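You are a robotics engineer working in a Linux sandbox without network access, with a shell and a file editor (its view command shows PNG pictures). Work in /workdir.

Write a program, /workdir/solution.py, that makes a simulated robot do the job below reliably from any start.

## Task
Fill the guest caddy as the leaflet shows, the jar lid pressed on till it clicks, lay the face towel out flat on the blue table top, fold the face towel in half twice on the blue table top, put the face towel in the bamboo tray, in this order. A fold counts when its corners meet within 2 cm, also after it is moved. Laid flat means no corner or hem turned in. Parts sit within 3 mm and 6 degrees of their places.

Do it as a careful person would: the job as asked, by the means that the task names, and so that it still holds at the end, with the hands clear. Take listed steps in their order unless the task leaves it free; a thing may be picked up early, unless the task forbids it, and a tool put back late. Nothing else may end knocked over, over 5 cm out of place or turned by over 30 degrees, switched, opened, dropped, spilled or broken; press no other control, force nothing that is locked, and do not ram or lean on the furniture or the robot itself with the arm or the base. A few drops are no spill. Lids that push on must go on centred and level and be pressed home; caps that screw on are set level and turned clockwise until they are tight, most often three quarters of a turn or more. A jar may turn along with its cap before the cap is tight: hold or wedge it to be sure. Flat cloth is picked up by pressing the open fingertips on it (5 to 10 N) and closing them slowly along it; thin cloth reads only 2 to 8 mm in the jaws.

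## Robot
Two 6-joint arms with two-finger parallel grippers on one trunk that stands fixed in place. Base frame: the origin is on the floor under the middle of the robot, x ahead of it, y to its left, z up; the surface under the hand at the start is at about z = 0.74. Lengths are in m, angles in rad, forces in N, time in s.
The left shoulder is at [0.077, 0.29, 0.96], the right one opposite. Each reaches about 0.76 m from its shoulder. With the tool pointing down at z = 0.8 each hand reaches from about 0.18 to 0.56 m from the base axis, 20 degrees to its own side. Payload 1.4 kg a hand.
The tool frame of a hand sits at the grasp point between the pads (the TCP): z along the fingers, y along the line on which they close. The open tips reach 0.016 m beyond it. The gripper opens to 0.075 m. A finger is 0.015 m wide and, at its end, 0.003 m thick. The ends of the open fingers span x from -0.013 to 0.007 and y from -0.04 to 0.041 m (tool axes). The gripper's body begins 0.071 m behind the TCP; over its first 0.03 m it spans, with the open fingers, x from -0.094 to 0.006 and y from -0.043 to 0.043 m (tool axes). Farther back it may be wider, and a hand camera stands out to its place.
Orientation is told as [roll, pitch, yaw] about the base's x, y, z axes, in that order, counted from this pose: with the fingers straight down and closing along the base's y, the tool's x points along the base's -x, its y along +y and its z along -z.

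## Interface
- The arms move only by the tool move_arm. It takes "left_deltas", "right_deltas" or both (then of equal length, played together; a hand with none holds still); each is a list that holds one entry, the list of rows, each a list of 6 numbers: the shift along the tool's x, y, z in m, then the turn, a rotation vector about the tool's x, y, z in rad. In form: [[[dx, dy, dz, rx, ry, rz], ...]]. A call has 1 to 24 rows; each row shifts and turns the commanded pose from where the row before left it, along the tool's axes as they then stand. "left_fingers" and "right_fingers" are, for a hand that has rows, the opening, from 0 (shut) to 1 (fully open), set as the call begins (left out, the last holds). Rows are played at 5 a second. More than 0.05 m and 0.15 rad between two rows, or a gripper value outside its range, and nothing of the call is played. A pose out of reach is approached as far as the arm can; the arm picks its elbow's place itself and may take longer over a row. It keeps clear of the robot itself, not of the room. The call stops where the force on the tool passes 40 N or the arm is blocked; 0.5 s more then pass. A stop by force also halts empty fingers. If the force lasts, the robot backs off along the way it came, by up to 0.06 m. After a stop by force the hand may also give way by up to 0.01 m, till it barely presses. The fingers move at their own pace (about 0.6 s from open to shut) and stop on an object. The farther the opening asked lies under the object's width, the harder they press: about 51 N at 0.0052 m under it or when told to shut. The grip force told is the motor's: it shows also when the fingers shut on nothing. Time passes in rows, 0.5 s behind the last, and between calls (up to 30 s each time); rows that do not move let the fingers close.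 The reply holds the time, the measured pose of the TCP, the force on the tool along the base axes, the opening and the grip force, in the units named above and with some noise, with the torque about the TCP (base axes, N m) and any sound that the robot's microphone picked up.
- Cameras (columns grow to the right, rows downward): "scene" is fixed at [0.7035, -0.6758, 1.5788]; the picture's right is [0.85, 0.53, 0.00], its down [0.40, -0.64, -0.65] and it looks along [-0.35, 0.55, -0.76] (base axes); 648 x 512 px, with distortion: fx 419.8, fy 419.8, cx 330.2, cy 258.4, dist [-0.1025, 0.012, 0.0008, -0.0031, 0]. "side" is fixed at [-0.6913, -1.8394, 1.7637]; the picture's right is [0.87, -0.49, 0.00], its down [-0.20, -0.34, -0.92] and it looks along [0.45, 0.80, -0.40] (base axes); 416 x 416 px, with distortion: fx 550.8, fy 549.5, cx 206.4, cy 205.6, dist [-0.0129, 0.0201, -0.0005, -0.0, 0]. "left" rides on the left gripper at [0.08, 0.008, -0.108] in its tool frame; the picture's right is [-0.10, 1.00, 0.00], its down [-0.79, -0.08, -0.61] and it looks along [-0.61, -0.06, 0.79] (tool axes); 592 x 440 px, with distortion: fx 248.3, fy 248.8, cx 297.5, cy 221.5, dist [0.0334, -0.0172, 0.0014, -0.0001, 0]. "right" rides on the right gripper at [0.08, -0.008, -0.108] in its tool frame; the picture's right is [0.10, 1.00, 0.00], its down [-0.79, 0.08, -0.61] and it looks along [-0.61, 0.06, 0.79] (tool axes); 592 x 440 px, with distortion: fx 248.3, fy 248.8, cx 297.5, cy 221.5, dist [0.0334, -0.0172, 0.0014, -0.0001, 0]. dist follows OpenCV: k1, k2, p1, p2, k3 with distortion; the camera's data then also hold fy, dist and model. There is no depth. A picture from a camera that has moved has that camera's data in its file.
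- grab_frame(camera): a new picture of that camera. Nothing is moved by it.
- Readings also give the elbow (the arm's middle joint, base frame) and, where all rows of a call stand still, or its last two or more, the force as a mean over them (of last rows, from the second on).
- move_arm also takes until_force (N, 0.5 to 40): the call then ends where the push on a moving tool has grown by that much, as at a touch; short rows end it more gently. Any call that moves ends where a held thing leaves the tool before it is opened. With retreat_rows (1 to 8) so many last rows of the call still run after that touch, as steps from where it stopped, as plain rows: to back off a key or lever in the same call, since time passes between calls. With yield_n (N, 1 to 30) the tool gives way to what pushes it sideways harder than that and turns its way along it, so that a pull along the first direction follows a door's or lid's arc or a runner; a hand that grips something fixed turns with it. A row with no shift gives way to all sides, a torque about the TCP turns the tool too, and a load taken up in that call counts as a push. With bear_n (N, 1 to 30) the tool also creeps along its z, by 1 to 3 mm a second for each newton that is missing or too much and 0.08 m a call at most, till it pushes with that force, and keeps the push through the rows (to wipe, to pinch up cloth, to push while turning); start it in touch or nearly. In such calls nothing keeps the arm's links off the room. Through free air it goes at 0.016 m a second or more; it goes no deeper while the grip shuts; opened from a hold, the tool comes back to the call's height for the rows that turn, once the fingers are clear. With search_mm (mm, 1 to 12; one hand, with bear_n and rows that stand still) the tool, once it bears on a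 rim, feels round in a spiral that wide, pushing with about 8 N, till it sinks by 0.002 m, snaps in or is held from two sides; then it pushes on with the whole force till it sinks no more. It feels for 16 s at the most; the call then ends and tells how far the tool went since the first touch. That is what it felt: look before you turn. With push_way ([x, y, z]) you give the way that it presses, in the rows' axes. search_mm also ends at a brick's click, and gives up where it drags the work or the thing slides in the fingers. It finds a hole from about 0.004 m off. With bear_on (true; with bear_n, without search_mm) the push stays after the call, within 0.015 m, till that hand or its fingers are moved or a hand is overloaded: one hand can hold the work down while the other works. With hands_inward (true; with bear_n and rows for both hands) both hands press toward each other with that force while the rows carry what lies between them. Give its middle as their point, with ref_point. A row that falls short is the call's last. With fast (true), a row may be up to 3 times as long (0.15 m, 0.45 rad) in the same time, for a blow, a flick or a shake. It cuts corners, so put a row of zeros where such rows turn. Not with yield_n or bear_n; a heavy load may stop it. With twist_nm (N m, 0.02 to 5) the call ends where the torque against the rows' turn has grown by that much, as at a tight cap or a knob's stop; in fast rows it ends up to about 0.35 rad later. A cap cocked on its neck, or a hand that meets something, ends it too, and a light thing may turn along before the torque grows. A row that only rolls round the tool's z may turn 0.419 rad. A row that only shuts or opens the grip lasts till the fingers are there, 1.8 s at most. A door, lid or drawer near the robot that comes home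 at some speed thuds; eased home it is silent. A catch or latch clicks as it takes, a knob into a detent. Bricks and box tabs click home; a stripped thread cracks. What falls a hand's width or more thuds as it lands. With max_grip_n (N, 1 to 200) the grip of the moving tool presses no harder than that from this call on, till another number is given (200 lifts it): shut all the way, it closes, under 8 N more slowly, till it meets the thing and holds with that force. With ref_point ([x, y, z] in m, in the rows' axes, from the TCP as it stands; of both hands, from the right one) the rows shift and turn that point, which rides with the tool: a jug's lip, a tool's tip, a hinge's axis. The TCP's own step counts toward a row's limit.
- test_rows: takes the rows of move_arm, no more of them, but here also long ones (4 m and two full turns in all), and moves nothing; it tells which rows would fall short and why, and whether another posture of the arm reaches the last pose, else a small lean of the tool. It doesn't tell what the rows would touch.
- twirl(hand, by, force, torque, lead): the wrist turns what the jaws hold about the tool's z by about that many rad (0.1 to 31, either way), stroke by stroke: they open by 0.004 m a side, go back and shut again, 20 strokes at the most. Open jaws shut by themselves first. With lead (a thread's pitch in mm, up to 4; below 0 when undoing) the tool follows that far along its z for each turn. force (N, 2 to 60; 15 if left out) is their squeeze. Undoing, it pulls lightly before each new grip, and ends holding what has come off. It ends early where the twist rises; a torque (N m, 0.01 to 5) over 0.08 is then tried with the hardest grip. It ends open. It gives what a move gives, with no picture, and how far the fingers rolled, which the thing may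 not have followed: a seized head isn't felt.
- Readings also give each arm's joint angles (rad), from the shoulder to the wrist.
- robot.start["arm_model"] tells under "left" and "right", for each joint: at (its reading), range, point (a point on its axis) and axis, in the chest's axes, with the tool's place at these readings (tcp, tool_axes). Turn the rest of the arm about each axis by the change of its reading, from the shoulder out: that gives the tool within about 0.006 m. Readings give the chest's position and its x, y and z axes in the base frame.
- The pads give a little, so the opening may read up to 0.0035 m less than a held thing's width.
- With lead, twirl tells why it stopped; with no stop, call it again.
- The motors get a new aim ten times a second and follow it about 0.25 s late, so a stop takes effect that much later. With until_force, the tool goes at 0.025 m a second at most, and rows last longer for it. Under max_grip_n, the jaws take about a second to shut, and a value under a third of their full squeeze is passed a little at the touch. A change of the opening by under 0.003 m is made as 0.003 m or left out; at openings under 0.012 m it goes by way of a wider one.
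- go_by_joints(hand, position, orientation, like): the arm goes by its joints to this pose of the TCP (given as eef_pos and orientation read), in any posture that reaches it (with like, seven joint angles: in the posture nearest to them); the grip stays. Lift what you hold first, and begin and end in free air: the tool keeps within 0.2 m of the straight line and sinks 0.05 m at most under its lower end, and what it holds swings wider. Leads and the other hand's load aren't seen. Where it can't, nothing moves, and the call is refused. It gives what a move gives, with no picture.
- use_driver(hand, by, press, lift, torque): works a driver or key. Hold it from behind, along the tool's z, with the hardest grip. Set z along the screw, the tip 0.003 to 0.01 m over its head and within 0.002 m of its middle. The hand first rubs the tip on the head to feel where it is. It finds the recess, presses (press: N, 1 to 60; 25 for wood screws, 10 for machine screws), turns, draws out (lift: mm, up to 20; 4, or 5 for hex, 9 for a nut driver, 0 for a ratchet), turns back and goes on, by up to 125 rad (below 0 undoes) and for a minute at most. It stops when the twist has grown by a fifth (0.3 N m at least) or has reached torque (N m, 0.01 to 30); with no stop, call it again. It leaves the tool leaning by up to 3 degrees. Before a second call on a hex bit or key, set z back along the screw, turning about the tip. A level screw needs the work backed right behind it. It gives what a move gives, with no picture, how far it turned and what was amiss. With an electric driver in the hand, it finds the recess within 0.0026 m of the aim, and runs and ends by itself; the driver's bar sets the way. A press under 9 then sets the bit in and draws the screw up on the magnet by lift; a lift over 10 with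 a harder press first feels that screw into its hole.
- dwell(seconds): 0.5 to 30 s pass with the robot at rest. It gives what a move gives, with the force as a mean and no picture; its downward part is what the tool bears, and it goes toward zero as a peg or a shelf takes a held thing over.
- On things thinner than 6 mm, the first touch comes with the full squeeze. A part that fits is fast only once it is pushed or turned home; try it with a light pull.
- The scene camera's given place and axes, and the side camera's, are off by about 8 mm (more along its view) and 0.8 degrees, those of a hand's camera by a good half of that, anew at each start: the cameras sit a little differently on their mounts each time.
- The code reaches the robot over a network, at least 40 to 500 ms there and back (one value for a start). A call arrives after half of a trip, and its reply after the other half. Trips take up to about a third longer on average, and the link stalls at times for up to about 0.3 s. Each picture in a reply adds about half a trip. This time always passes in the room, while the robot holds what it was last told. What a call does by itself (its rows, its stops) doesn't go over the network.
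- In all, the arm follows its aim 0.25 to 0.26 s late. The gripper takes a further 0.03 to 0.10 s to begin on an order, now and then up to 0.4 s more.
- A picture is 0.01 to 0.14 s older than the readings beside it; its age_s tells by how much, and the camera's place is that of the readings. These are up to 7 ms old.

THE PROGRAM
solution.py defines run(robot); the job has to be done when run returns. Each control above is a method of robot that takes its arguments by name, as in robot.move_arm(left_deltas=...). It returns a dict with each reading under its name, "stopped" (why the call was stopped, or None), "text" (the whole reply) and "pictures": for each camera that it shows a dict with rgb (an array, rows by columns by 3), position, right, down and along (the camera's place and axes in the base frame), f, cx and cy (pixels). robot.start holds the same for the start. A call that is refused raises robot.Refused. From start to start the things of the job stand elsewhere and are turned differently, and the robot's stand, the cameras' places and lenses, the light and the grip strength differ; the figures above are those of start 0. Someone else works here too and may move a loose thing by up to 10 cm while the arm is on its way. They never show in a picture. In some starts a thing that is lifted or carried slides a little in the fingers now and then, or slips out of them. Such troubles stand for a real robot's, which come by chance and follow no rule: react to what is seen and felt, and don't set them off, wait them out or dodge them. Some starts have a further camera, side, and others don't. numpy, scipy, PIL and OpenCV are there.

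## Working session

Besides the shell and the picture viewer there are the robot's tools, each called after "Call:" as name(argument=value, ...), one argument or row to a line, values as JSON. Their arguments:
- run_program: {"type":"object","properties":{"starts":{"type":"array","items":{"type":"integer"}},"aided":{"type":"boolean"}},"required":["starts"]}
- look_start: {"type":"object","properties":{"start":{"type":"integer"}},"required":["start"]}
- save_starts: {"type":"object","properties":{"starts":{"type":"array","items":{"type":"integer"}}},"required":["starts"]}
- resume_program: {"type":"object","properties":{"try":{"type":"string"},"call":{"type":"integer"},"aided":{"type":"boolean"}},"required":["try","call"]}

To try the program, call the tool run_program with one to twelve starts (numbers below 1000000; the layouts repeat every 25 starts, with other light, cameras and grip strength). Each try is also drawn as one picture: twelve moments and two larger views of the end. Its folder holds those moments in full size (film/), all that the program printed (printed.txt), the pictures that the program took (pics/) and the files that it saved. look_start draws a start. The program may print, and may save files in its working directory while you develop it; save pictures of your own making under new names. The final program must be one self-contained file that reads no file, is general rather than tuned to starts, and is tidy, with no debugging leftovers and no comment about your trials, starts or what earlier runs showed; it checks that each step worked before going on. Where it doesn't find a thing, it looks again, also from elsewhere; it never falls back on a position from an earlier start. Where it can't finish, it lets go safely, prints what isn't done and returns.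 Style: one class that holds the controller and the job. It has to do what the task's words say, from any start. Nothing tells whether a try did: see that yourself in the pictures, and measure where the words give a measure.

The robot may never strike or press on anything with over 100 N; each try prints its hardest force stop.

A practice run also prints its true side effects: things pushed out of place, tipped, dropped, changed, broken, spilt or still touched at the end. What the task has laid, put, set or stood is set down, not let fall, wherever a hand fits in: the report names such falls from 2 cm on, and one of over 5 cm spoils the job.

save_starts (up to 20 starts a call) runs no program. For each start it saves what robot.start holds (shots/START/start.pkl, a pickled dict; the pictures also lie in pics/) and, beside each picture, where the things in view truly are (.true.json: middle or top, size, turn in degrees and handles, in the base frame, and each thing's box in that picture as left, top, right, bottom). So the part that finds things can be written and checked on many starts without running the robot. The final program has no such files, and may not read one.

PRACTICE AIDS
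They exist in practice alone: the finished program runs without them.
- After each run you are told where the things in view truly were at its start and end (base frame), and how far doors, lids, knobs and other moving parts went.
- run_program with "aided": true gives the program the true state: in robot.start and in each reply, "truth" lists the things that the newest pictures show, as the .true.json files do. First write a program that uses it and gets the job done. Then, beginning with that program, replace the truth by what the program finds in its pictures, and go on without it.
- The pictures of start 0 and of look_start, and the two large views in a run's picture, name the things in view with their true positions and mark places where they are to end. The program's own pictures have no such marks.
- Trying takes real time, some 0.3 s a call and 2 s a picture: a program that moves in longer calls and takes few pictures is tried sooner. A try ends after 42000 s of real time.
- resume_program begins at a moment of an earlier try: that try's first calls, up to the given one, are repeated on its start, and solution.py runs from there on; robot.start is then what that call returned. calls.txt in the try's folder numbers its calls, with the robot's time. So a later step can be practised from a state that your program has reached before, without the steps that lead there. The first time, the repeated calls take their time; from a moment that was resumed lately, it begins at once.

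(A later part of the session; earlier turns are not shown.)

```bash
cd /workdir/dev; echo TRAY; python g11.py tray 074 075 078 079 080 | cut -c1-110; echo; python g4.py 075 078 079 080 | grep '|.*|' | sed 's/.*L\[[^ ]* *//' | cut -c1-170
```

```text
TRAY
074_301:130  12 [149,149,156,163]  [6,3,2,6]      4   [7,8,13]    [2,3]  [-5, 9]
080_765:434  14 [152,156,154,152]  [5,7,8,6]      6   [17,12,11]  [2,3]  [18, 8]
080_790:381  14 [148,162,151,150]  [3,4,8,2]      6   [7,14,8]    [2,3]  [16, 5]
080_740:315  15 [149,162,148,155]  [7,5,7,5]      6   [9,11,10]   [2,3]  [15, 3]
080_790:184  15 [150,157,153,155]  [6,6,9,2]      7   [12,14,9]   [2,3]  [13, 6]
075_490:119  17 [152,164,149,152]  [1,9,3,7]      6   [19,7,13]   [2,3]  [22, 5]
080_781:286  17 [155,161,151,153]  [5,7,8,3]      6   [10,13,8]   [2,3]  [15, 3]
080_776:245  18 [153,161,147,154]  [8,6,8,7]      6   [11,13,13]  [2,3]  [18, 4]
080_715:494  19 [157,159,150,150]  [2,10,4,3]     7   [17,9,7]    [2,3]  [17, 7]
080_726:134  20 [151,172,150,156]  [4,9,7,10]     7   [15,11,17]  [2]    [23, 5]
080_756:533  20 [155,156,155,148]  [2,7,12,10]    8   [12,19,17]  [2,3]  [18, 6]
080_706:136  21 [156,162,153,151]  [5,7,11,3]     8   [10,17,9]   [2,3]  [16, 7]
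080_756:381  21 [151,173,149,145]  [5,9,10,0]     7   [13,18,6]   [2]    [12, 4]
080_765:110  21 [155,175,157,152]  [6,11,8,4]     8   [22,13,10]  [2]    [21, 9]
080_751:133  23 [150,170,152,150]  [3,6,10,7]     8   [10,16,13]  [2,3]  [26, 4]
075_465:383  25 [148,175,148,150]  [5,6,5,6]      5   [13,9,12]   [2]    [25, 5]
080_726:353  25 [154,164,149,158]  [5,13,4,9]     10  [34,7,18]   [2]    
080_751:344  25 [150,173,149,156]  [4,7,5,6]      5   [13,8,12]   [2]    [17, 2]
075_490:288  26 [155,165,154,144]  [10,12,2,4]    9   [23,5,8]    [2]    
080_776:395  26 [152,174,156,159]  [9,14,6,8]     11  [27,10,15]  [2]    
075_481:469  27 [168,143,150,151]  [4,5,1,8]      5   [16,5,13]   [2,3]  [19, 8]

| S0/62 j4.9 (20,[[8,4,8],[5,-15,3]],[3,8,15,23]) g3 | 0.3 j7.8 (27,[[8,-7,12],[4,-19,-1]],[215,225,242,255]) g
| S0/62 j3.9 (16,[[2,1,-5],[-6,-5,10]],[3,8,15,23]) g15 | 0.3 j9.7 (19,[[2,8,9],[-8,-3,10]],[3,7,10,24]) g18
| S0/62 j4.6 (21,[[7,8,3],[2,-8,12]],[3,7,14,22]) g23 | 0.3 j9.5 (20,[[7,5,8],[-3,-11,9]],[3,8,10,22]) g24
| S0/50 j4.2 (28,[[14,11,11],[10,-10,18]],[4,3,13,27]) g35 | 0.3 j8.8 (27,[[7,3,11],[7,-13,13]],[3,4,4,25]) g
| S0/62 j4.4 (26,[[-1,-5,-15],[-13,-25,-7]],[3,9,14,25]) g19 | 0.3 j8.8 (25,[[-5,-7,-10],[-13,-24,-9]],[3,7,10,22]) g17
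| S4/50 j8.1 (18,[[4,-1,-9],[-3,-11,5]],[3,11,19,23]) g19 | 0.3 j9.6 (21,[[6,6,6],[-14,-20,-9]],[3,9,18,24]) g13
| S4/50 j10.5 (14,[[6,-1,-5],[-5,-9,5]],[3,9,21,26]) g12 | 0.3 j9.0 (15,[[5,1,5],[-7,-13,1]],[3,7,11,27]) g14
| S0/62 j4.2 (21,[[7,9,13],[7,-2,16]],[3,6,10,28]) g18 | 0.3 j9.1 (25,[[1,2,13],[0,-7,15]],[3,9,13,30]) g
| S4/50 j8.6 (19,[[4,-2,-6],[-1,-13,6]],[3,10,17,30]) g17 | 0.3 j9.4 (15,[[5,1,-1],[-4,-13,2]],[3,9,12,24]) g16
| S0/50 j4.9 (29,[[7,1,-8],[-5,-5,20]],[3,8,17,51]) g27 | 0.3 j9.4 (20,[[12,18,14],[-9,-8,7]],[3,5,9,26]) g19
| S0/50 j4.2 (18,[[5,7,-1],[-2,-6,11]],[3,8,14,21]) g15 | 0.3 j8.1 (17,[[6,14,14],[-9,-10,4]],[3,8,13,22]) g16
| S0/50 j5.1 (28,[[8,7,5],[2,-14,14]],[3,8,19,22]) g28 | 0.3 j9.3 (30,[[9,9,15],[-4,-18,11]],[3,7,11,20]) g30
| 19 j4.2 (22,[[2,12,3],[2,-8,12]],[3,8,12,23]) g26 | 0.7 j9.9 (171,[[-25,-8,-19],[-167,-171,-151]],[15,3,8,22]) g
| 13 j4.3 (15,[[-3,-9,-1],[1,-5,8]],[3,9,17,25]) g16 | 0.5 j11.7 (29,[[7,1,14],[6,-22,-8]],[3,8,19,35]) g
| 13 j3.8 (27,[[2,-9,-8],[4,-20,6]],[4,9,9,25]) g27 | 0.5 j15.4 (25,[[1,-5,0],[1,-15,9]],[3,9,6,24]) g26
| 13 j4.2 (28,[[-8,-11,-18],[-13,-26,-8]],[4,7,7,42]) g23 | 0.7 j11.0 (26,[[9,9,13],[-14,-24,-10]],[3,3,4,18]) g
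| S0/50 j4.1 (18,[[9,12,2],[-2,-6,10]],[3,7,11,23]) g19 | 0.3 j8.7 (21,[[11,18,13],[-10,-10,4]],[3,8,13,22]) g18
| S0/62 j4.1 (24,[[8,10,14],[4,-5,19]],[3,5,16,21]) g25 | 0.3 j8.4 (31,[[13,18,20],[4,-2,24]],[3,5,18,13]) g
| S0/50 j4.8 (24,[[4,-4,-3],[2,-12,12]],[3,8,28,23]) g25 | 0.3 j9.2 (23,[[7,6,4],[-6,-17,6]],[3,8,20,25]) g26
| S0/62 j5.0 (19,[[8,8,9],[7,-10,9]],[3,4,8,24]) g21 | 0.3 j8.5 (21,[[8,11,16],[2,-10,10]],[3,6,7,25]) g22
| S4/50 j8.3 (18,[[8,5,4],[0,-13,5]],[3,8,15,22]) g18 | 0.3 j8.8 (14,[[6,8,8],[1,-12,2]],[3,8,12,40]) g20
| S0/50 j5.1 (18,[[5,-4,-4],[1,-5,13]],[3,8,22,24]) g18 | 0.3 j10.2 (18,[[5,-2,-1],[-5,-11,7]],[3,8,19,23]) g18
| S0/62 j4.3 (18,[[7,-1,3],[3,-11,7]],[3,8,14,20]) g21 | 0.3 j9.0 (26,[[9,3,14],[1,-15,9]],[3,9,11,20]) g
| S4/50 j7.7 (21,[[6,5,-5],[-3,-13,6]],[3,10,17,24]) g19 | 0.3 j9.6 (14,[[4,5,3],[-5,-11,3]],[3,7,12,28]) g17
| 13 j4.9 (23,[[7,18,17],[-2,-5,16]],[3,10,17,29]) g21 | 0.7 j11.4 (29,[[0,15,28],[-13,-17,-5]],[7,5,7,26]) g
| 19 j4.5 (20,[[6,18,12],[-2,3,16]],[3,9,22,27]) g21 | 0.7 j14.3 (27,[[6,19,21],[-15,-19,-5]],[3,12,27,42]) g20
| 13 j4.0 (16,[[2,5,3],[-1,-4,12]],[3,9,15,27]) g17 | 0.5 j13.8 (17,[[-1,2,6],[-6,-10,7]],[3,8,13,26]) g23
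| 13 j4.5 (20,[[-7,-11,-3],[-12,-17,-2]],[3,7,12,32]) g14 | 0.5 j11.2 (31,[[-10,-17,-3],[-18,-26,-20]],[3,3,3,25]) g4
| 13 j4.6 (25,[[19,20,3],[-7,-12,5]],[3,3,17,33]) g20 | 0.7 j10.6 (44,[[16,23,20],[-33,-38,-30]],[9,3,7,34]) g4
| 13 j4.2 (21,[[-3,3,1],[-3,-20,-3]],[3,7,10,23]) g24 | 0.5 j9.7 (34,[[-9,6,12],[6,-25,-19]],[3,7,3,29]) g14
| 13 j3.8 (16,[[-2,3,-4],[-8,-10,4]],[3,8,13,26]) g18 | 0.7 j12.2 (16,[[-4,2,-2],[-14,-16,-8]],[3,3,8,26]) g
```

```bash
cd /workdir/dev; cat > rz.py <<'EOF'
# zoomed top views of the free corner, from the first near picture after a look
from rq import *
import re
kind=sys.argv[1]; ims=[]; cache={}
for l in open('/tmp/rq.txt'):
    w=l.split()
    if w[2]!=kind: continue
    r='088_start'+w[0]; n=int(w[1]); R=cache.setdefault(r,pickle.load(open(f'/tmp/rp_{r}.pkl','rb')))
    i=[a['n'] for a in R].index(n); lie=STORED if kind=='tray' else QUARTER
    if kind!='tray' and (any(0<n-a['n']<10 and a['place'][2]>.96 and a['hand']=='right' for a in R) or 'ok' not in l): continue
    c=cloth_outline([view_of(R[i])],lie.level); s=quadrangle(c); k=min(lie.free); co=corners_of(s.corners)[k]
    near=[a for a in R[i+1:i+4] if a['place'][2]<.96 and a['n']-n<16 and norm(a['tcp'][:2]-co.xy)<.12]
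    v=view_of(near[0] if near else R[i])
    try: co.xy=square_corner(v,co,lie.level+.002); t=top_corner(v,co,lie.level+.009); g=norm(t-co.xy)*1e3
    except Trouble: g=-1; t=co.xy
    sides=unit(co.inward+np.outer([1.,-1.],turned_left(co.inward)))
    G=co.xy+np.moveaxis(np.mgrid[-.015:.055:.0003,-.015:.055:.0003],0,-1)@sides
    im=sample(v.rgb,project(v,np.insert(G,2,lie.level+.003,-1))); im=np.clip((im-im[...,0].max()*.35)*255/(im[...,0].max()*.65),0,255)
    im=np.ascontiguousarray(im.astype(np.uint8)[...,::-1]); cv2.line(im,(160,225),(227,225),(255,0,0),2)
    loc=(t-co.xy)@sides.T
    ims.append(cv2.putText(im,'%s %d g%.0f %s r%s'%(w[0],n,g,np.round(loc*1e3).astype(int),re.search(r'rag \[(\d+)',l)[1]),(2,12),0,.42,(0,0,255),1))
cols=6
while len(ims)%cols: ims.append(ims[0]*0)
cv2.imwrite('/workdir/view/a.png',np.vstack([np.hstack(ims[i:i+cols]) for i in range(0,len(ims),cols)]))
EOF
python rz.py tray
```

```text
(no output)
```

View /workdir/view/a.png

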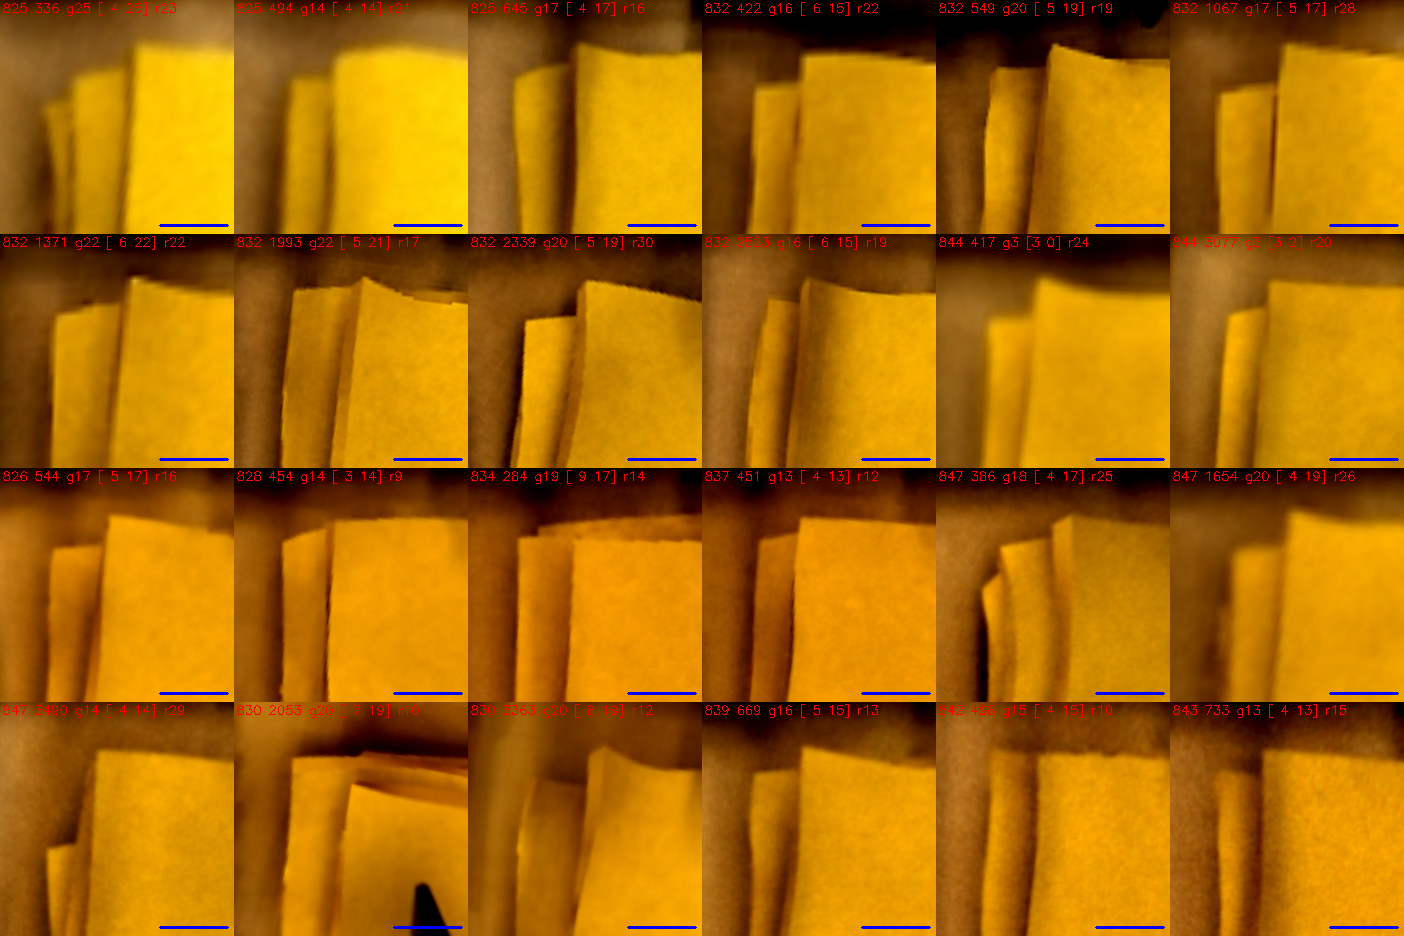

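```bash
cd /workdir/dev; cat > rf.py <<'EOF'
# rf.py RUN: all high looks with the FLAT gate
from rq import *
cv2.setNumThreads(1)
for r in sys.argv[1:]:
  out=[]; last=-9
  for i,g,R in looks(r):
    if i<=last: continue
    j=i+1
    while j<len(R) and R[j]['place'][2]>.96 and R[j]['n']-R[j-1]['n']<7 and R[j]['hand']!=R[j-1]['hand'] and j-i<4: j+=1
    g=R[i:j]; last=j-1
    vs=[view_of(a) for a in g]; c=cloth_outline(vs)
    if c is None or c.seen.mean()<.9 or c.area<.015: continue
    w,s=why(c,FLAT)
    G=np.moveaxis(np.mgrid[0.80:0.22:-.003,0.14:-0.5:-.003],0,-1)
    im=sample(vs[0].rgb,project(vs[0],np.insert(G,2,.744,-1))).astype(np.uint8)[...,::-1].copy()
    p=((np.array([.8,.14])-c.points[::3])/.003).round().astype(int)
    for a,b in p:
        if 0<=a<im.shape[0] and 0<=b<im.shape[1]: im[a,b]=(0,0,255)
    out.append(dict(n=g[0]['n'],i=i,k=len(g),c=c,why=w,s=s,im=im,share=c.area/TOWEL**2))
  pickle.dump([{**o,'c':vars(o['c']),'s':o['s'] and vars(o['s'])} for o in out],open(f'/tmp/rf_{r}.pkl','wb')); print(r,len(out))
EOF
cat > rm.py <<'EOF'
import pickle,sys,cv2,numpy as np
O=[o for o in pickle.load(open(f'/tmp/rf_088_start{sys.argv[1]}.pkl','rb')) if o['n']>=int(sys.argv[2])][:int(sys.argv[3])]
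ims=[cv2.putText(o['im'],'%d %.2f %s'%(o['n'],o['share'],o['why'][:10] if o['share']>.85 else ''),(2,12),0,.42,(0,0,255),1) for o in O]; cols=7
while len(ims)%cols: ims.append(ims[0]*0)
cv2.imwrite('/workdir/view/a.png',np.vstack([np.hstack(ims[i:i+cols]) for i in range(0,len(ims),cols)]))
EOF
export OMP_NUM_THREADS=1 OPENBLAS_NUM_THREADS=1
(python rf.py 088_start844 088_start832 > /tmp/rf1.txt 2>&1 &) ; python rf.py 088_start847 088_start830; sleep 3; cat /tmp/rf1.txt; python - <<'EOF'
import pickle
for s in (847,830,844,832):
    O=pickle.load(open(f'/tmp/rf_088_start{s}.pkl','rb'))
    print(s,' '.join('%d:%.0f%s'%(o['n'],100*o['share'],o['why'].split()[0] if o['share']>.88 else '') for o in O))
EOF
python rm.py 847 1660 42
```

```text
088_start847 151
088_start830 148
088_start844 150
088_start832 115
847 198:33 221:96ok 248:49 275:39 299:57 324:97ok 350:51 367:26 386:29 404:36 425:26 443:31 454:31 475:32 501:32 518:39 544:62 565:80 586:41 598:41 609:41 631:63 655:23 674:37 699:46 723:96ok 749:50 767:26 785:47 807:83 834:97ok 854:90S 877:97ok 902:89S 924:96ok 948:49 977:45 998:46 1024:92S 1050:94ok 1074:51 1093:26 1110:39 1133:65 1159:95ok 1183:51 1201:26 1220:38 1240:33 1265:45 1287:43 1310:83 1339:85 1360:40 1381:48 1407:95ok 1430:51 1448:26 1469:45 1491:46 1512:56 1536:77 1561:79 1586:99ok 1608:50 1630:26 1638:29 1654:31 1669:42 1694:43 1719:34 1741:44 1766:43 1802:62 1826:84 1845:59 1873:51 1895:56 1917:93MS 1941:75 1968:73 1993:92MmS 2014:41 2036:90MS 2062:84 2081:35 2091:35 2114:51 2143:62 2169:57 2192:80 2213:45 2232:46 2257:47 2279:64 2303:96ok 2327:50 2346:39 2364:49 2384:59 2407:72 2420:72 2443:62 2462:37 2484:48 2508:78 2541:92mS 2572:94ok 2597:49 2643:51 2664:49 2687:43 2713:88 2733:39 2757:88 2792:90MmS 2816:76 2835:39 2846:39 2885:32 2908:33 2929:43 2948:37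 2960:37 2981:41 3006:57 3031:58 3054:95ok 3079:50 3098:41 3124:42 3149:54 3172:90MS 3196:82 3234:74 3255:33 3296:34 3306:34 3328:43 3350:46 3377:96S 3401:95ok 3426:50 3444:25 3466:26 3490:30 3509:40 3535:34 3568:89MS 3592:81 3614:80
830 184:34 198:32 220:44 243:97Mm 269:99ok 292:52 307:26 326:52 349:47 373:54 396:96ok 418:52 436:50 458:64 482:74 503:67 525:96ok 547:51 564:26 586:44 596:44 614:38 634:35 655:98ok 677:52 695:26 713:30 734:43 751:58 774:98ok 796:49 815:36 834:43 853:47 874:46 897:99ok 917:52 934:28 968:43 989:56 1011:94S 1033:83 1054:80 1075:57 1099:79 1118:30 1140:49 1162:94MmS 1182:97ok 1203:51 1221:25 1239:39 1259:32 1279:45 1318:47 1358:49 1378:83 1399:95ok 1422:51 1439:25 1460:48 1479:32 1520:63 1543:77 1568:94ok 1590:89S 1612:97ok 1635:52 1653:28 1670:39 1692:67 1714:77 1735:75 1758:81 1781:91S 1812:77 1835:74 1853:36 1877:85 1899:78 1923:94S 1944:75 1966:82 1987:95ok 2009:50 2030:26 2038:28 2053:27 2071:42 2096:64 2120:96ok 2143:52 2162:33 2184:53 2207:92MmS 2231:98ok 2253:52 2271:40 2296:82 2339:85 2362:98ok 2383:89S 2404:98ok 2424:88S 2447:97ok 2468:92MS 2491:97ok 2509:86 2530:99ok 2550:89MmS 2572:98ok 2591:90S 2611:99ok 2629:87 2650:99ok 2673:52 2691:28 2712:43 2735:59 2760:88S 2782:95S 2802:51 2820:26 2839:45 2862:43 2884:86 2904:85 2925:99ok 2945:53 2963:27 2981:38 3003:54 3044:53 3066:59 3087:95S 3108:52 3126:26 3147:59 3185:56 3207:65 3231:73 3250:39 3275:61 3301:99ok 3323:53 3341:26 3349:30 3363:26
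844 204:34 222:78 250:98ok 272:49 295:27 313:36 334:35 354:97ok 376:50 398:27 417:28 439:45 462:64 484:35 507:55 534:92MmS 559:95ok 579:96ok 608:95ok 630:50 649:45 666:37 692:36 714:30 731:43 756:96ok 777:49 797:27 812:57 831:43 852:35 869:43 887:51 922:57 943:30 970:36 994:49 1013:96ok 1034:49 1054:26 1073:51 1093:47 1112:40 1134:44 1155:68 1175:41 1196:68 1219:94M 1242:94S 1262:95S 1282:94S 1302:96ok 1323:48 1341:37 1362:41 1384:81 1403:35 1416:36 1435:48 1454:47 1474:65 1494:34 1537:34 1559:43 1583:28 1593:28 1611:48 1632:71 1658:90MS 1682:95MS 1701:95MS 1720:94MS 1738:94MS 1757:28 1768:28 1781:28 1801:45 1823:68 1842:95MS 1862:96MS 1884:95MS 1903:97MS 1922:95MS 1941:50 1967:60 1989:90MS 2012:94MS 2032:94MS 2051:44 2069:52 2089:27 2127:35 2138:35 2148:35 2167:30 2186:45 2209:89S 2228:89MS 2246:42 2270:50 2292:92S 2314:93S 2336:93S 2354:93S 2374:83 2397:53 2416:78 2434:40 2455:38 2476:62 2495:92MS 2513:92MmS 2538:93MS 2556:91MmS 2575:51 2593:53 2616:61 2638:64 2661:90S 2686:36 2712:81 2731:37 2750:45 2771:82 2794:94MmS 2816:92MS 2833:82 2854:89MS 2879:81 2897:44 2922:92MS 2944:33 2968:92MS 2993:87 3011:94M 3037:47 3059:26 3077:28 3098:34 3118:41 3146:50 3175:34 3194:52 3223:51 3243:38 3265:40 3286:29 3317:91MmS 3336:84 3358:74
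832 164:37 191:95Mm 218:97ok 243:51 261:26 282:46 307:60 334:61 356:97ok 382:51 401:27 405:30 422:28 440:36 462:56 488:97ok 513:51 530:27 534:28 549:27 568:44 587:48 605:37 631:50 667:97ok 691:91MS 713:97ok 739:49 757:40 778:46 797:34 821:88 846:95S 870:97ok 892:48 911:45 932:53 957:96S 982:95MmS 1004:97ok 1028:50 1043:28 1051:28 1067:27 1085:45 1106:45 1132:74 1156:97ok 1181:52 1198:28 1215:35 1233:29 1262:53 1288:81 1311:97ok 1334:51 1352:26 1356:28 1371:26 1397:28 1408:27 1427:31 1446:31 1469:82 1489:78 1514:97ok 1537:51 1554:27 1574:50 1598:58 1620:55 1644:78 1668:86 1689:97ok 1709:49 1729:44 1753:95ok 1776:51 1793:27 1811:58 1834:97ok 1856:51 1873:28 1890:35 1929:96ok 1956:52 1974:28 1978:29 1993:28 2014:41 2035:86 2062:96Mm 2084:97Mm 2102:99ok 2125:51 2142:28 2160:41 2181:60 2206:84 2236:97ok 2256:93MS 2281:97ok 2303:50 2320:28 2324:30 2339:28 2366:44 2390:51 2413:60 2438:83 2460:98ok 2482:51 2500:27 2508:29 2523:30
```

View /workdir/view/a.png

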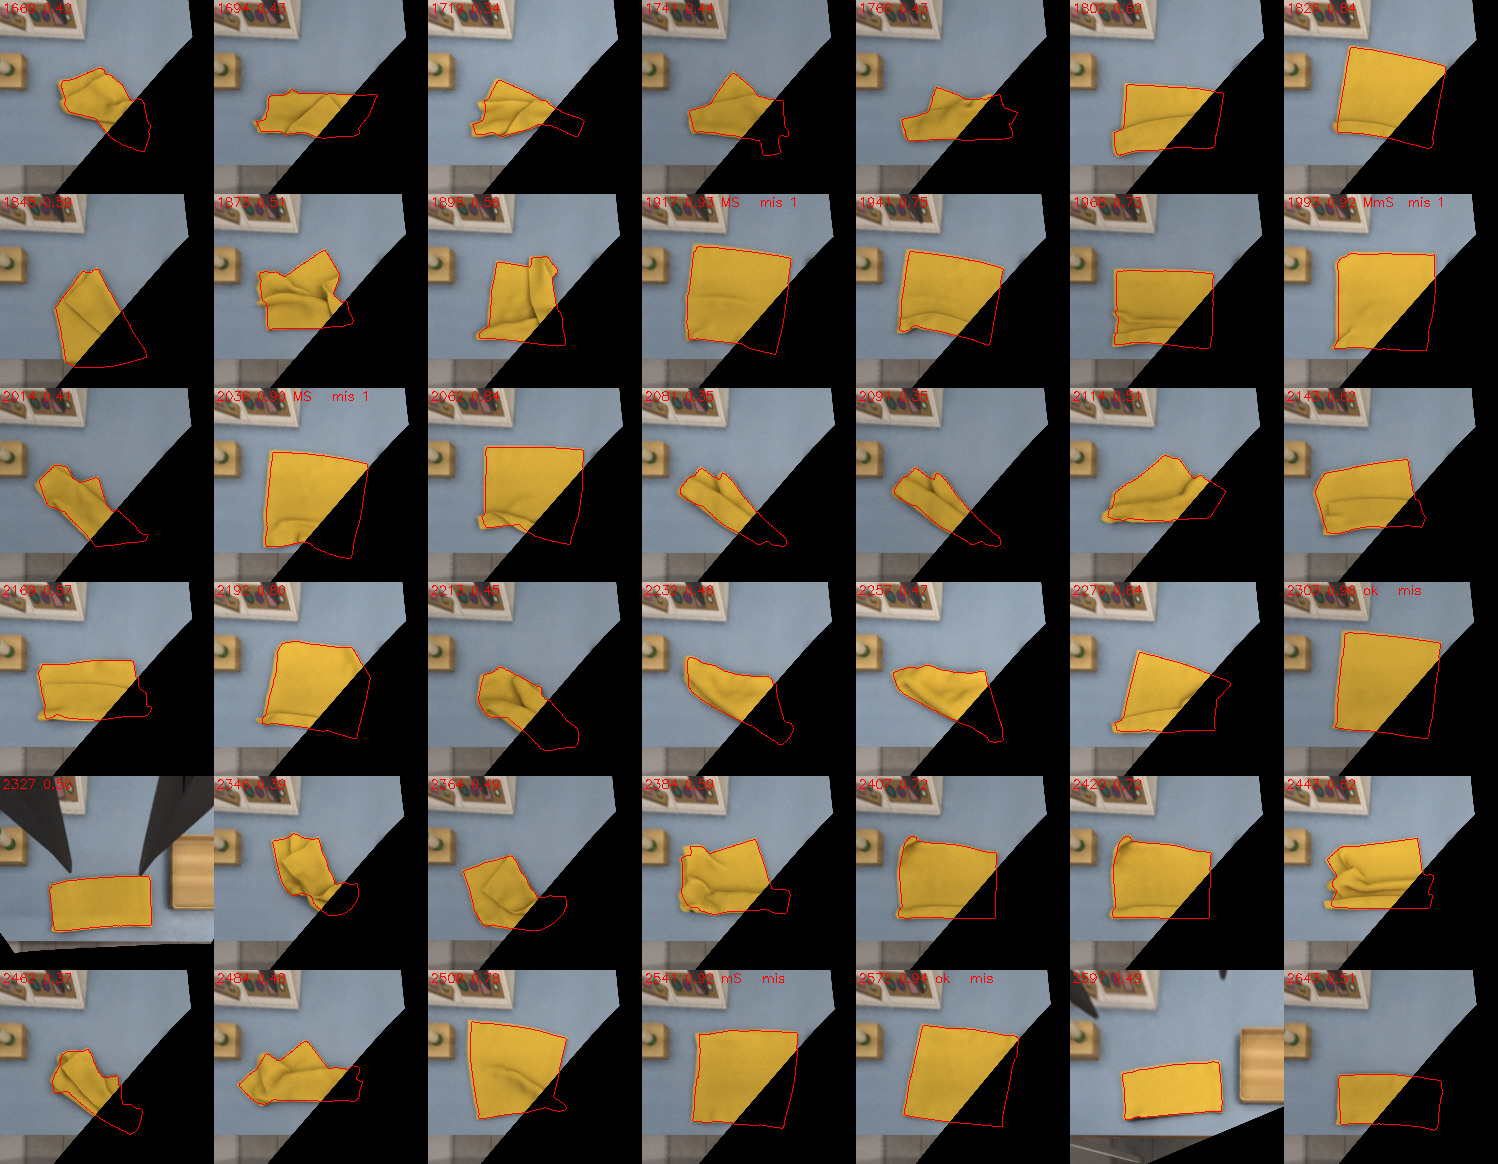

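```bash
cd /workdir/dev; python - <<'EOF'
import re
s=open('rf.py').read()
s=s.replace("""im=sample(vs[0].rgb,project(vs[0],np.insert(G,2,.744,-1))).astype(np.uint8)[...,::-1].copy()""","""GG=np.insert(G,2,.744,-1); ws=[in_picture(v,project(v,GG))*(1-.999*sample(v.own.astype(np.float32),project(v,GG)))/norm(GG-v.place)**12+1e-9 for v in vs]
    im=(sum(sample(v.rgb,project(v,GG))*w_[...,None] for v,w_ in zip(vs,ws))/sum(ws)[...,None]).astype(np.uint8)[...,::-1].copy()""")
s=s.replace("p=((np.array([.8,.14])-c.points[::3])/.003).round().astype(int)","p=[]").replace("0.80:0.22:-.003,0.14:-0.5:-.003","0.74:0.26:-.003,0.10:-0.44:-.003")
open('rf.py','w').write(s)
s=open('rm.py').read().replace('cols=7','cols=8'); open('rm.py','w').write(s)
EOF
export OMP_NUM_THREADS=1 OPENBLAS_NUM_THREADS=1
(python rf.py 088_start844 088_start832 > /tmp/rf1.txt 2>&1 &) ; python rf.py 088_start847 088_start830; sleep 3; python rm.py 830 960 56; cp ../view/a.png ../view/b.png; python rm.py 847 2640 48; cat t_dry.py | head -80
```

```text
088_start847 151
088_start830 148
from t_flip import *
import traceback
def dry(J):
    "perfect kinematic tracking; notes leans and gaps"
    J.reading=dict(J.reading); J.notes=[]; J.gap=1; J.rows_n=0
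    def play(aims,fingers=None,**o):
        for i in range(len(next(iter(aims.values())))):
            for h,a in aims.items(): J.aims[h]=np.array(a[i])
            J.gap=min(J.gap,arms_gap(J.arms,J.aims,.03)); J.rows_n+=1
        for h in aims:
            q=J.aims[h]; p,ax=forward(J.arms[h],q)[:2]
            J.reading[h+'_eef_pos']=p; J.reading[h+'_orientation']=Rotation.from_matrix(ax@DOWN).as_euler('xyz')
            full=np.array(J.reading[h+'_joint angles'],float); full[J.arms[h].used]=q; J.reading[h+'_joint angles']=full
        for h,w in (fingers or {}).items(): J.reading[h+'_opening']=max(w,.004)
    J.play=play; J.holds_cloth=lambda *a:True; J.look=lambda h:Record(landmarks=['tray','caddy']); J.give=lambda h,q,f:np.zeros(6)
    al=J.aloft
    def aloft(h,tips,atts):
        r=al(h,tips,atts); lean=max(norm(rotvec(a@tool_axes(*t).T)) for (p,a),t in zip(r,atts))
        bad=sum(not J.reaches(h,p,opening=.01) for p in r)
        if lean>.05 or bad: J.notes.append('%s%d:%.1f%s'%(h[0],J.step,lean,'!%d'%bad if bad else ''))
        J.step+=1; return r
    J.aloft=aloft
    lp=J.let_slip
    def ls(o,*a): J.notes.append("[%s]"%" ".join("%.2f"%J.attitude(h)[2] for h in o)); return lp(o,*a)
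    J.let_slip=ls
    sp=J.spot
    def spot(h,*a,**k):
        r=sp(h,*a,**k); J.notes.append('%s p%s'%(h[0],r and r.attitude[1])); return r
    J.spot=spot
import lib
LAG[:]=0
square_corner=lambda v,c,z=0:c.xy
GuestCaddyJob.scoop.__globals__['square_corner']=square_corner
GuestCaddyJob.scoop.__globals__['top_corner']=lambda v,c,z:c.xy
if __name__=='__main__':
  for s in [int(a) for a in sys.argv[1:]] or [1,2,3,5,7,12,14,17,18,19,21,22]:
    J=full_job(s); dry(J); sq=J.towel_place(); pts=sq; print(s,'front %.3f'%J.table_front,'near',sq[0],sq[1])
    gap=lambda q,s:(J.layer_gap(q,QUARTER),q)[1]
    for f in (J.fold_once,lambda q,s:J.fold_again(q),lambda q,s:J.put_in_tray(q),lambda q,s:(J.layer_gap(q,STORED),q)[1]):
        J.notes=[];J.step=0;J.gap=1;J.rows_n=0;t0=time.time()
        try: old=pts; pts=f(pts,sq); pts=np.roll(pts,-np.argmin(pts@[1,-1]),0)
        except Trouble as e: J.notes.append('TROUBLE %s'%e)
        print('   ',f.__name__[:9],' '.join(J.notes),'gap %.3f rows %d cpu %.1f'%(J.gap,J.rows_n,time.time()-t0))
        if 'TROUBLE' in ''.join(J.notes): break
        J.park('left','right')
```

View /workdir/view/b.png

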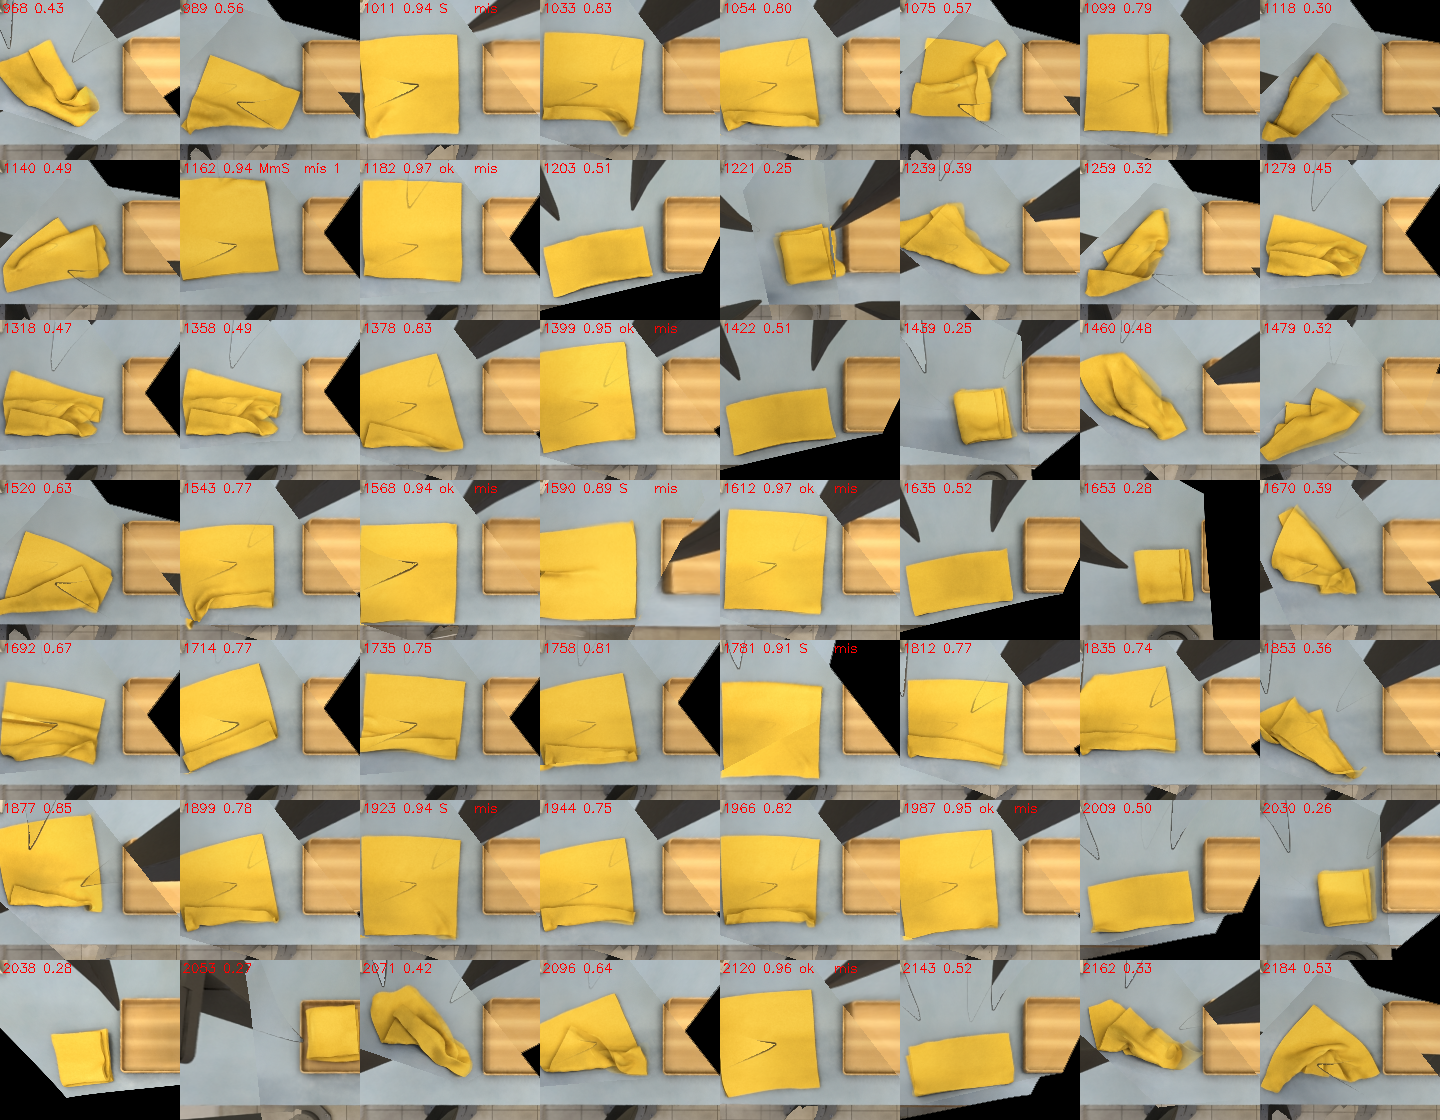

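```bash
cd /workdir/dev; python g12.py 074 075 078 079 080; cat > rl.py <<'EOF'
# rl.py RUN: for each look, where the hands then sighted (from the near pictures) relative to the outline
from rq import *
for r in sys.argv[1:]:
    R=pickle.load(open(f'/tmp/rp_{r}.pkl','rb')); O=pickle.load(open(f'/tmp/rf_{r}.pkl','rb'))
    for o,nx in zip(O,O[1:]):
        if o['share']<.7: continue
        near=R[o['i']+o['k']:nx['i']]; last={a['hand']:a for a in near if a['place'][2]<.96}
        c=o['c']; txt=[]
        for h in HANDS:
            if h in last:
                a=last[h]; yaw,roll,back=Rotation.from_matrix(a['tool']@DOWN).as_euler('ZXY'); tip=a['tcp']+a['tool']@TIP
                txt.append('%s(%3.0f,%4.0f) y%4.1f p%4.1f'%(h[0],*(tip[:2]*1e3),yaw,-back))
        kind=''
        if len(last)==2:
            t=np.array([(last[h]['tcp'])[:2] for h in HANDS]); w=t[1]-t[0]; ah=turned_left(unit(w)); d=(c['middle']-t.mean(0))@ah
            kind='f1' if abs(d)<.04 else ('OVER' if d<0 else 'lay')+' rot%4.1f'%heading(ah)
        print(r[-3:],o['n'],'%.0f%-4s'%(100*o['share'],o['why'].split()[0] if o['share']>.88 else ''),'->','%.0f%-4s'%(100*nx['share'],nx['why'].split()[0] if nx['share']>.88 else ''),kind.ljust(12),' '.join(txt))
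EOF
python rl.py 088_start830 088_start847 088_start844 088_start832 > /tmp/rl.txt; grep -v f1 /tmp/rl.txt | grep -v '^844'
```

```text
true False over 0 side-grips 0 n 21 trouble 1 open>=.95 0 neat 0 f1 0 mean open 0.44 -> 0.61
true False over 0 side-grips 1 n 20 trouble 2 open>=.95 0 neat 0 f1 0 mean open 0.38 -> 0.57
true False over 1 side-grips 0 n 17 trouble 3 open>=.95 3 neat 3 f1 3 mean open 0.48 -> 0.63
true False over 1 side-grips 1 n 16 trouble 2 open>=.95 2 neat 1 f1 0 mean open 0.45 -> 0.70
true False over 1 side-grips 2 n 3 trouble 0 open>=.95 0 neat 0 f1 0 mean open 0.39 -> 0.54
true True over 0 side-grips 0 n 24 trouble 2 open>=.95 20 neat 15 f1 15 mean open 0.72 -> 0.92
true True over 0 side-grips 1 n 24 trouble 1 open>=.95 18 neat 11 f1 12 mean open 0.50 -> 0.88
true True over 0 side-grips 2 n 13 trouble 0 open>=.95 10 neat 3 f1 3 mean open 0.39 -> 0.96
true True over 1 side-grips 0 n 54 trouble 3 open>=.95 48 neat 45 f1 45 mean open 0.80 -> 0.98
true True over 1 side-grips 1 n 43 trouble 1 open>=.95 25 neat 16 f1 10 mean open 0.74 -> 0.92
true True over 1 side-grips 2 n 4 trouble 1 open>=.95 0 neat 0 f1 0 mean open 0.73 -> 0.79
830 243 97Mm   -> 99ok   lay rot 0.1  l(331,  71) y-1.8 p-0.0 r(366,-179) y 1.6 p-0.0
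830 482 74     -> 67     lay rot 0.0  l(410,  86) y-1.6 p-0.0 r(413,-185) y 1.2 p 0.0
830 1011 94S    -> 83     OVER rot 0.1 l(598,  94) y 0.1 p 0.4 r(623,-170) y 0.0 p 0.5
830 1033 83     -> 80     OVER rot-0.0 l(625,  70) y 0.0 p 0.6 r(610,-194) y-0.1 p 0.4
830 1054 80     -> 57     lay rot-1.3  l(567, 113) y-1.4 p 0.3 r(367,  70) y-1.2 p-0.2
830 1099 79     -> 30                  l(620,  61) y 0.0 p 0.6
830 1162 94MmS  -> 97ok   lay rot 0.1  l(396,  81) y-1.4 p-0.0 r(423,-181) y 1.7 p 0.0
830 1378 83     -> 95ok   OVER rot 0.3 l(551, 132) y-1.3 p 0.2 r(622,-120) y 0.3 p 0.5
830 1543 77     -> 94ok   OVER rot-0.0 l(603,  87) y-1.4 p 0.4 r(595,-165) y-0.0 p 0.3
830 1590 89S    -> 97ok   lay rot-0.0  l(350,  91) y-1.7 p-0.0 r(345,-172) y 1.6 p 0.0
830 1714 77     -> 75     lay rot 0.4  l(357,  72) y-1.1 p-0.0 r(463,-174) y 1.9 p 0.0
830 1735 75     -> 81     OVER rot-0.0 l(621,  72) y-0.1 p 0.6 r(606,-198) y-0.1 p 0.3
830 1758 81     -> 91S    OVER rot 0.2 l(562, 129) y-1.3 p 0.3 r(630,-133) y 0.2 p 0.5
830 1781 91S    -> 77     OVER rot 0.0 l(591,  86) y 0.1 p 0.4 r(593,-186) y-1.6 p-0.2
830 1812 77     -> 74     lay rot-0.1  l(402,  65) y-1.4 p-0.0 r(380,-187) y-1.8 p-0.2
830 1835 74     -> 36                  r(645,-140) y 0.2 p 0.6
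830 1877 85     -> 78     OVER rot 0.2 l(629, 107) y 0.2 p 0.6 r(681,-159) y 0.2 p 0.7
830 1899 78     -> 94S    OVER rot 0.3 l(546, 128) y-1.3 p 0.2 r(623,-131) y 0.2 p 0.5
830 1923 94S    -> 75     OVER rot-0.0 l(611,  84) y 0.1 p 0.5 r(609,-183) y-0.1 p 0.5
830 1944 75     -> 82     OVER rot 0.2 l(550, 124) y-1.3 p 0.2 r(611,-138) y 0.2 p 0.5
830 1966 82     -> 95ok   OVER rot 0.0 l(613,  87) y 0.0 p 0.5 r(615,-181) y-0.1 p 0.5
830 2207 92MmS  -> 98ok   lay rot 0.1  l(399,  92) y-1.4 p-0.0 r(428,-166) y 1.7 p 0.0
830 2296 82     -> 85     lay rot-1.3  l(563, 107) y-1.4 p 0.3 r(336,  39) y-0.8 p-0.0
830 2339 85     -> 98ok   lay rot-0.0  l(403, 102) y-1.5 p-0.0 r(394,-162) y 1.5 p 0.0
830 2383 89S    -> 98ok   lay rot-0.1  l(395,  90) y-1.8 p-0.0 r(361,-179) y 1.5 p-0.0
830 2424 88S    -> 97ok   lay rot-0.2  l(406,  91) y-1.9 p 0.0 r(350,-169) y 1.4 p 0.0
830 2468 92MS   -> 97ok   lay rot-0.1  l(377,  86) y-1.7 p-0.0 r(364,-180) y 1.5 p 0.0
830 2509 86     -> 99ok   lay rot 0.0  l(383,  78) y-1.7 p 0.0 r(387,-185) y 1.6 p-0.0
830 2550 89MmS  -> 98ok   lay rot-0.1  l(404,  99) y-1.8 p-0.0 r(367,-161) y-1.7 p-0.2
830 2591 90S    -> 99ok   lay rot-0.1  l(394,  88) y-1.7 p-0.0 r(365,-178) y 1.5 p-0.0
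830 2629 87     -> 99ok   lay rot-0.1  l(444,  82) y-1.7 p 0.0 r(431,-178) y 1.6 p-0.0
830 2760 88S    -> 95S    OVER rot 0.1 l(589,  87) y 0.1 p 0.5 r(610,-177) y-0.0 p 0.4
830 2884 86     -> 85     OVER rot 0.0 l(606,  75) y 0.1 p 0.5 r(614,-186) y-0.1 p 0.5
830 2904 85     -> 99ok   lay rot-0.0  l(393,  75) y-1.6 p 0.0 r(390,-180) y-1.6 p 0.0
830 3231 73     -> 39                  r(652,-174) y-0.2 p 0.6
847 565 80     -> 41                  r(611,-211) y 0.3 p 0.4
847 807 83     -> 97ok   lay rot-0.2  l(398,  24) y-1.8 p-0.0 r(348,-226) y-1.7 p-0.0
847 854 90S    -> 97ok   lay rot-0.1  l(391,  -7) y-1.7 p 0.0 r(352,-270) y 1.5 p-0.0
847 902 89S    -> 96ok   lay rot-0.1  l(376, -11) y-1.7 p-0.0 r(362,-278) y 1.5 p-0.0
847 1024 92S    -> 94ok   lay rot 0.0  l(355,  -4) y-1.6 p 0.0 r(359,-255) y 1.6 p-0.0
847 1310 83     -> 85     OVER rot-0.3 l(615, -37) y 0.1 p 0.8 r(541,-272) y 0.7 p 0.1
847 1339 85     -> 40                  r(331,-267) y 1.5 p 0.0
847 1536 77     -> 79     lay rot 0.1  l(373,  -7) y-1.6 p-0.0 r(402,-252) y 0.6 p 0.0
847 1561 79     -> 99ok   lay rot-0.1  l(404, -13) y-1.6 p-0.0 r(380,-259) y 1.5 p-0.0
847 1826 84     -> 59                  r(644, -80) y-0.2 p 0.7
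847 1917 93MS   -> 75     OVER rot-0.1 l(626, -37) y-0.2 p 0.8 r(596,-291) y-0.2 p 0.3
847 1941 75     -> 73     lay rot-0.1  l(402,  -1) y-1.4 p-0.0 r(367,-247) y-0.3 p-0.0
847 1968 73     -> 92MmS  OVER rot-0.0 l(558, -15) y 0.0 p 0.4 r(550,-275) y 1.5 p 0.0
847 1993 92MmS  -> 41                  r(611,-298) y-0.0 p 0.3
847 2036 90MS   -> 84     OVER rot-0.1 l(593, -50) y-0.1 p 0.7 r(565,-307) y 1.4 p 0.0
847 2062 84     -> 35                  r(602,-313) y-0.0 p 0.3
847 2192 80     -> 45                  r(586,-263) y 0.3 p 0.3
847 2407 72     -> 72                  l(599, -37) y-0.7 p 0.6
847 2420 72     -> 62     lay rot-0.0  l(389,  -7) y-1.7 p-0.0 r(386,-266) y 1.6 p-0.0
847 2508 78     -> 92mS   OVER rot-0.1 l(629,  -1) y-0.1 p 0.7 r(588,-256) y-1.8 p-0.0
847 2541 92mS   -> 94ok   OVER rot-0.2 l(652, -88) y 0.1 p 1.0 r(600,-318) y-0.1 p 0.3
847 2713 88     -> 39                  r(587,-281) y-0.2 p 0.3
847 2757 88     -> 90MmS  OVER rot 0.0 l(587, -32) y 0.1 p 0.7 r(579,-288) y-1.7 p-0.0
847 2792 90MmS  -> 76     OVER rot 0.0 l(587, -45) y-0.0 p 0.7 r(584,-311) y-0.1 p 0.3
847 2816 76     -> 39                  l(594, -16) y-0.0 p 0.6
847 3172 90MS   -> 82     lay rot 0.1  l(347, -23) y-1.3 p-0.0 r(367,-256) y-0.0 p-0.0
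847 3196 82     -> 74     OVER rot-0.1 l(589, -43) y-1.1 p 0.7 r(567,-281) y 1.4 p 0.0
847 3234 74     -> 33                  r(606,-208) y 0.3 p 0.4
847 3377 96S    -> 95ok   lay rot-0.1  l(363, -10) y-1.7 p-0.0 r(335,-287) y 1.6 p-0.0
847 3568 89MS   -> 81     OVER rot-0.0 l(602, -14) y 0.0 p 0.7 r(589,-283) y-0.1 p 0.3
847 3592 81     -> 80     lay rot 0.0  l(398, -18) y-1.4 p-0.0 r(408,-287) y 1.3 p-0.0
832 191 95Mm   -> 97ok   lay rot-0.1  l(282, -83) y-1.6 p-0.0 r(268,-335) y 1.5 p-0.0
832 691 91MS   -> 97ok   lay rot 0.0  l(295, -77) y-1.6 p 0.0 r(300,-340) y 1.6 p 0.0
832 821 88     -> 95S    OVER rot-0.1 l(527, -94) y 0.0 p 0.7 r(502,-360) y 1.5 p-0.0
832 846 95S    -> 97ok   lay rot 0.0  l(281, -76) y-1.5 p-0.0 r(290,-332) y 1.6 p-0.0
832 957 96S    -> 95MmS  lay rot 0.0  l(281, -64) y-1.6 p-0.0 r(292,-322) y 1.6 p-0.0
832 982 95MmS  -> 97ok   lay rot-0.0  l(301, -71) y-1.6 p-0.0 r(292,-333) y 1.6 p-0.0
832 1132 74     -> 97ok   lay rot-0.1  l(341, -78) y-1.7 p 0.0 r(325,-336) y 1.6 p-0.0
832 1288 81     -> 97ok   OVER rot 0.2 l(500, -64) y 0.2 p 0.6 r(535,-322) y 1.6 p-0.0
832 1469 82     -> 78     lay rot 0.0  l(319, -91) y-1.3 p 0.0 r(327,-333) y-0.5 p 0.0
832 1489 78     -> 97ok   OVER rot-0.2 l(553,-114) y-0.2 p 0.8 r(496,-370) y 1.3 p 0.0
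832 1644 78     -> 86     OVER rot-0.1 l(552, -83) y 0.0 p 0.7 r(523,-338) y 1.5 p-0.0
832 1668 86     -> 97ok   OVER rot 0.1 l(515, -65) y 0.1 p 0.6 r(536,-326) y 1.7 p-0.0
832 2035 86     -> 96Mm   OVER rot 0.1 l(506, -51) y 0.1 p 0.5 r(521,-318) y 1.5 p-0.0
832 2062 96Mm   -> 97Mm   lay rot 0.1  l(256, -82) y-1.5 p-0.0 r(269,-338) y 1.6 p-0.0
832 2084 97Mm   -> 99ok   lay rot-0.0  l(289, -70) y-1.7 p-0.0 r(288,-331) y 1.6 p 0.0
832 2206 84     -> 97ok   OVER rot 0.1 l(510, -62) y 0.1 p 0.6 r(536,-322) y 1.6 p-0.0
832 2256 93MS   -> 97ok   lay rot 0.1  l(259, -90) y-1.5 p-0.0 r(288,-361) y-1.3 p 0.0
832 2438 83     -> 98ok   OVER rot 0.1 l(527, -86) y 0.1 p 0.7 r(536,-344) y 1.6 p-0.0
```

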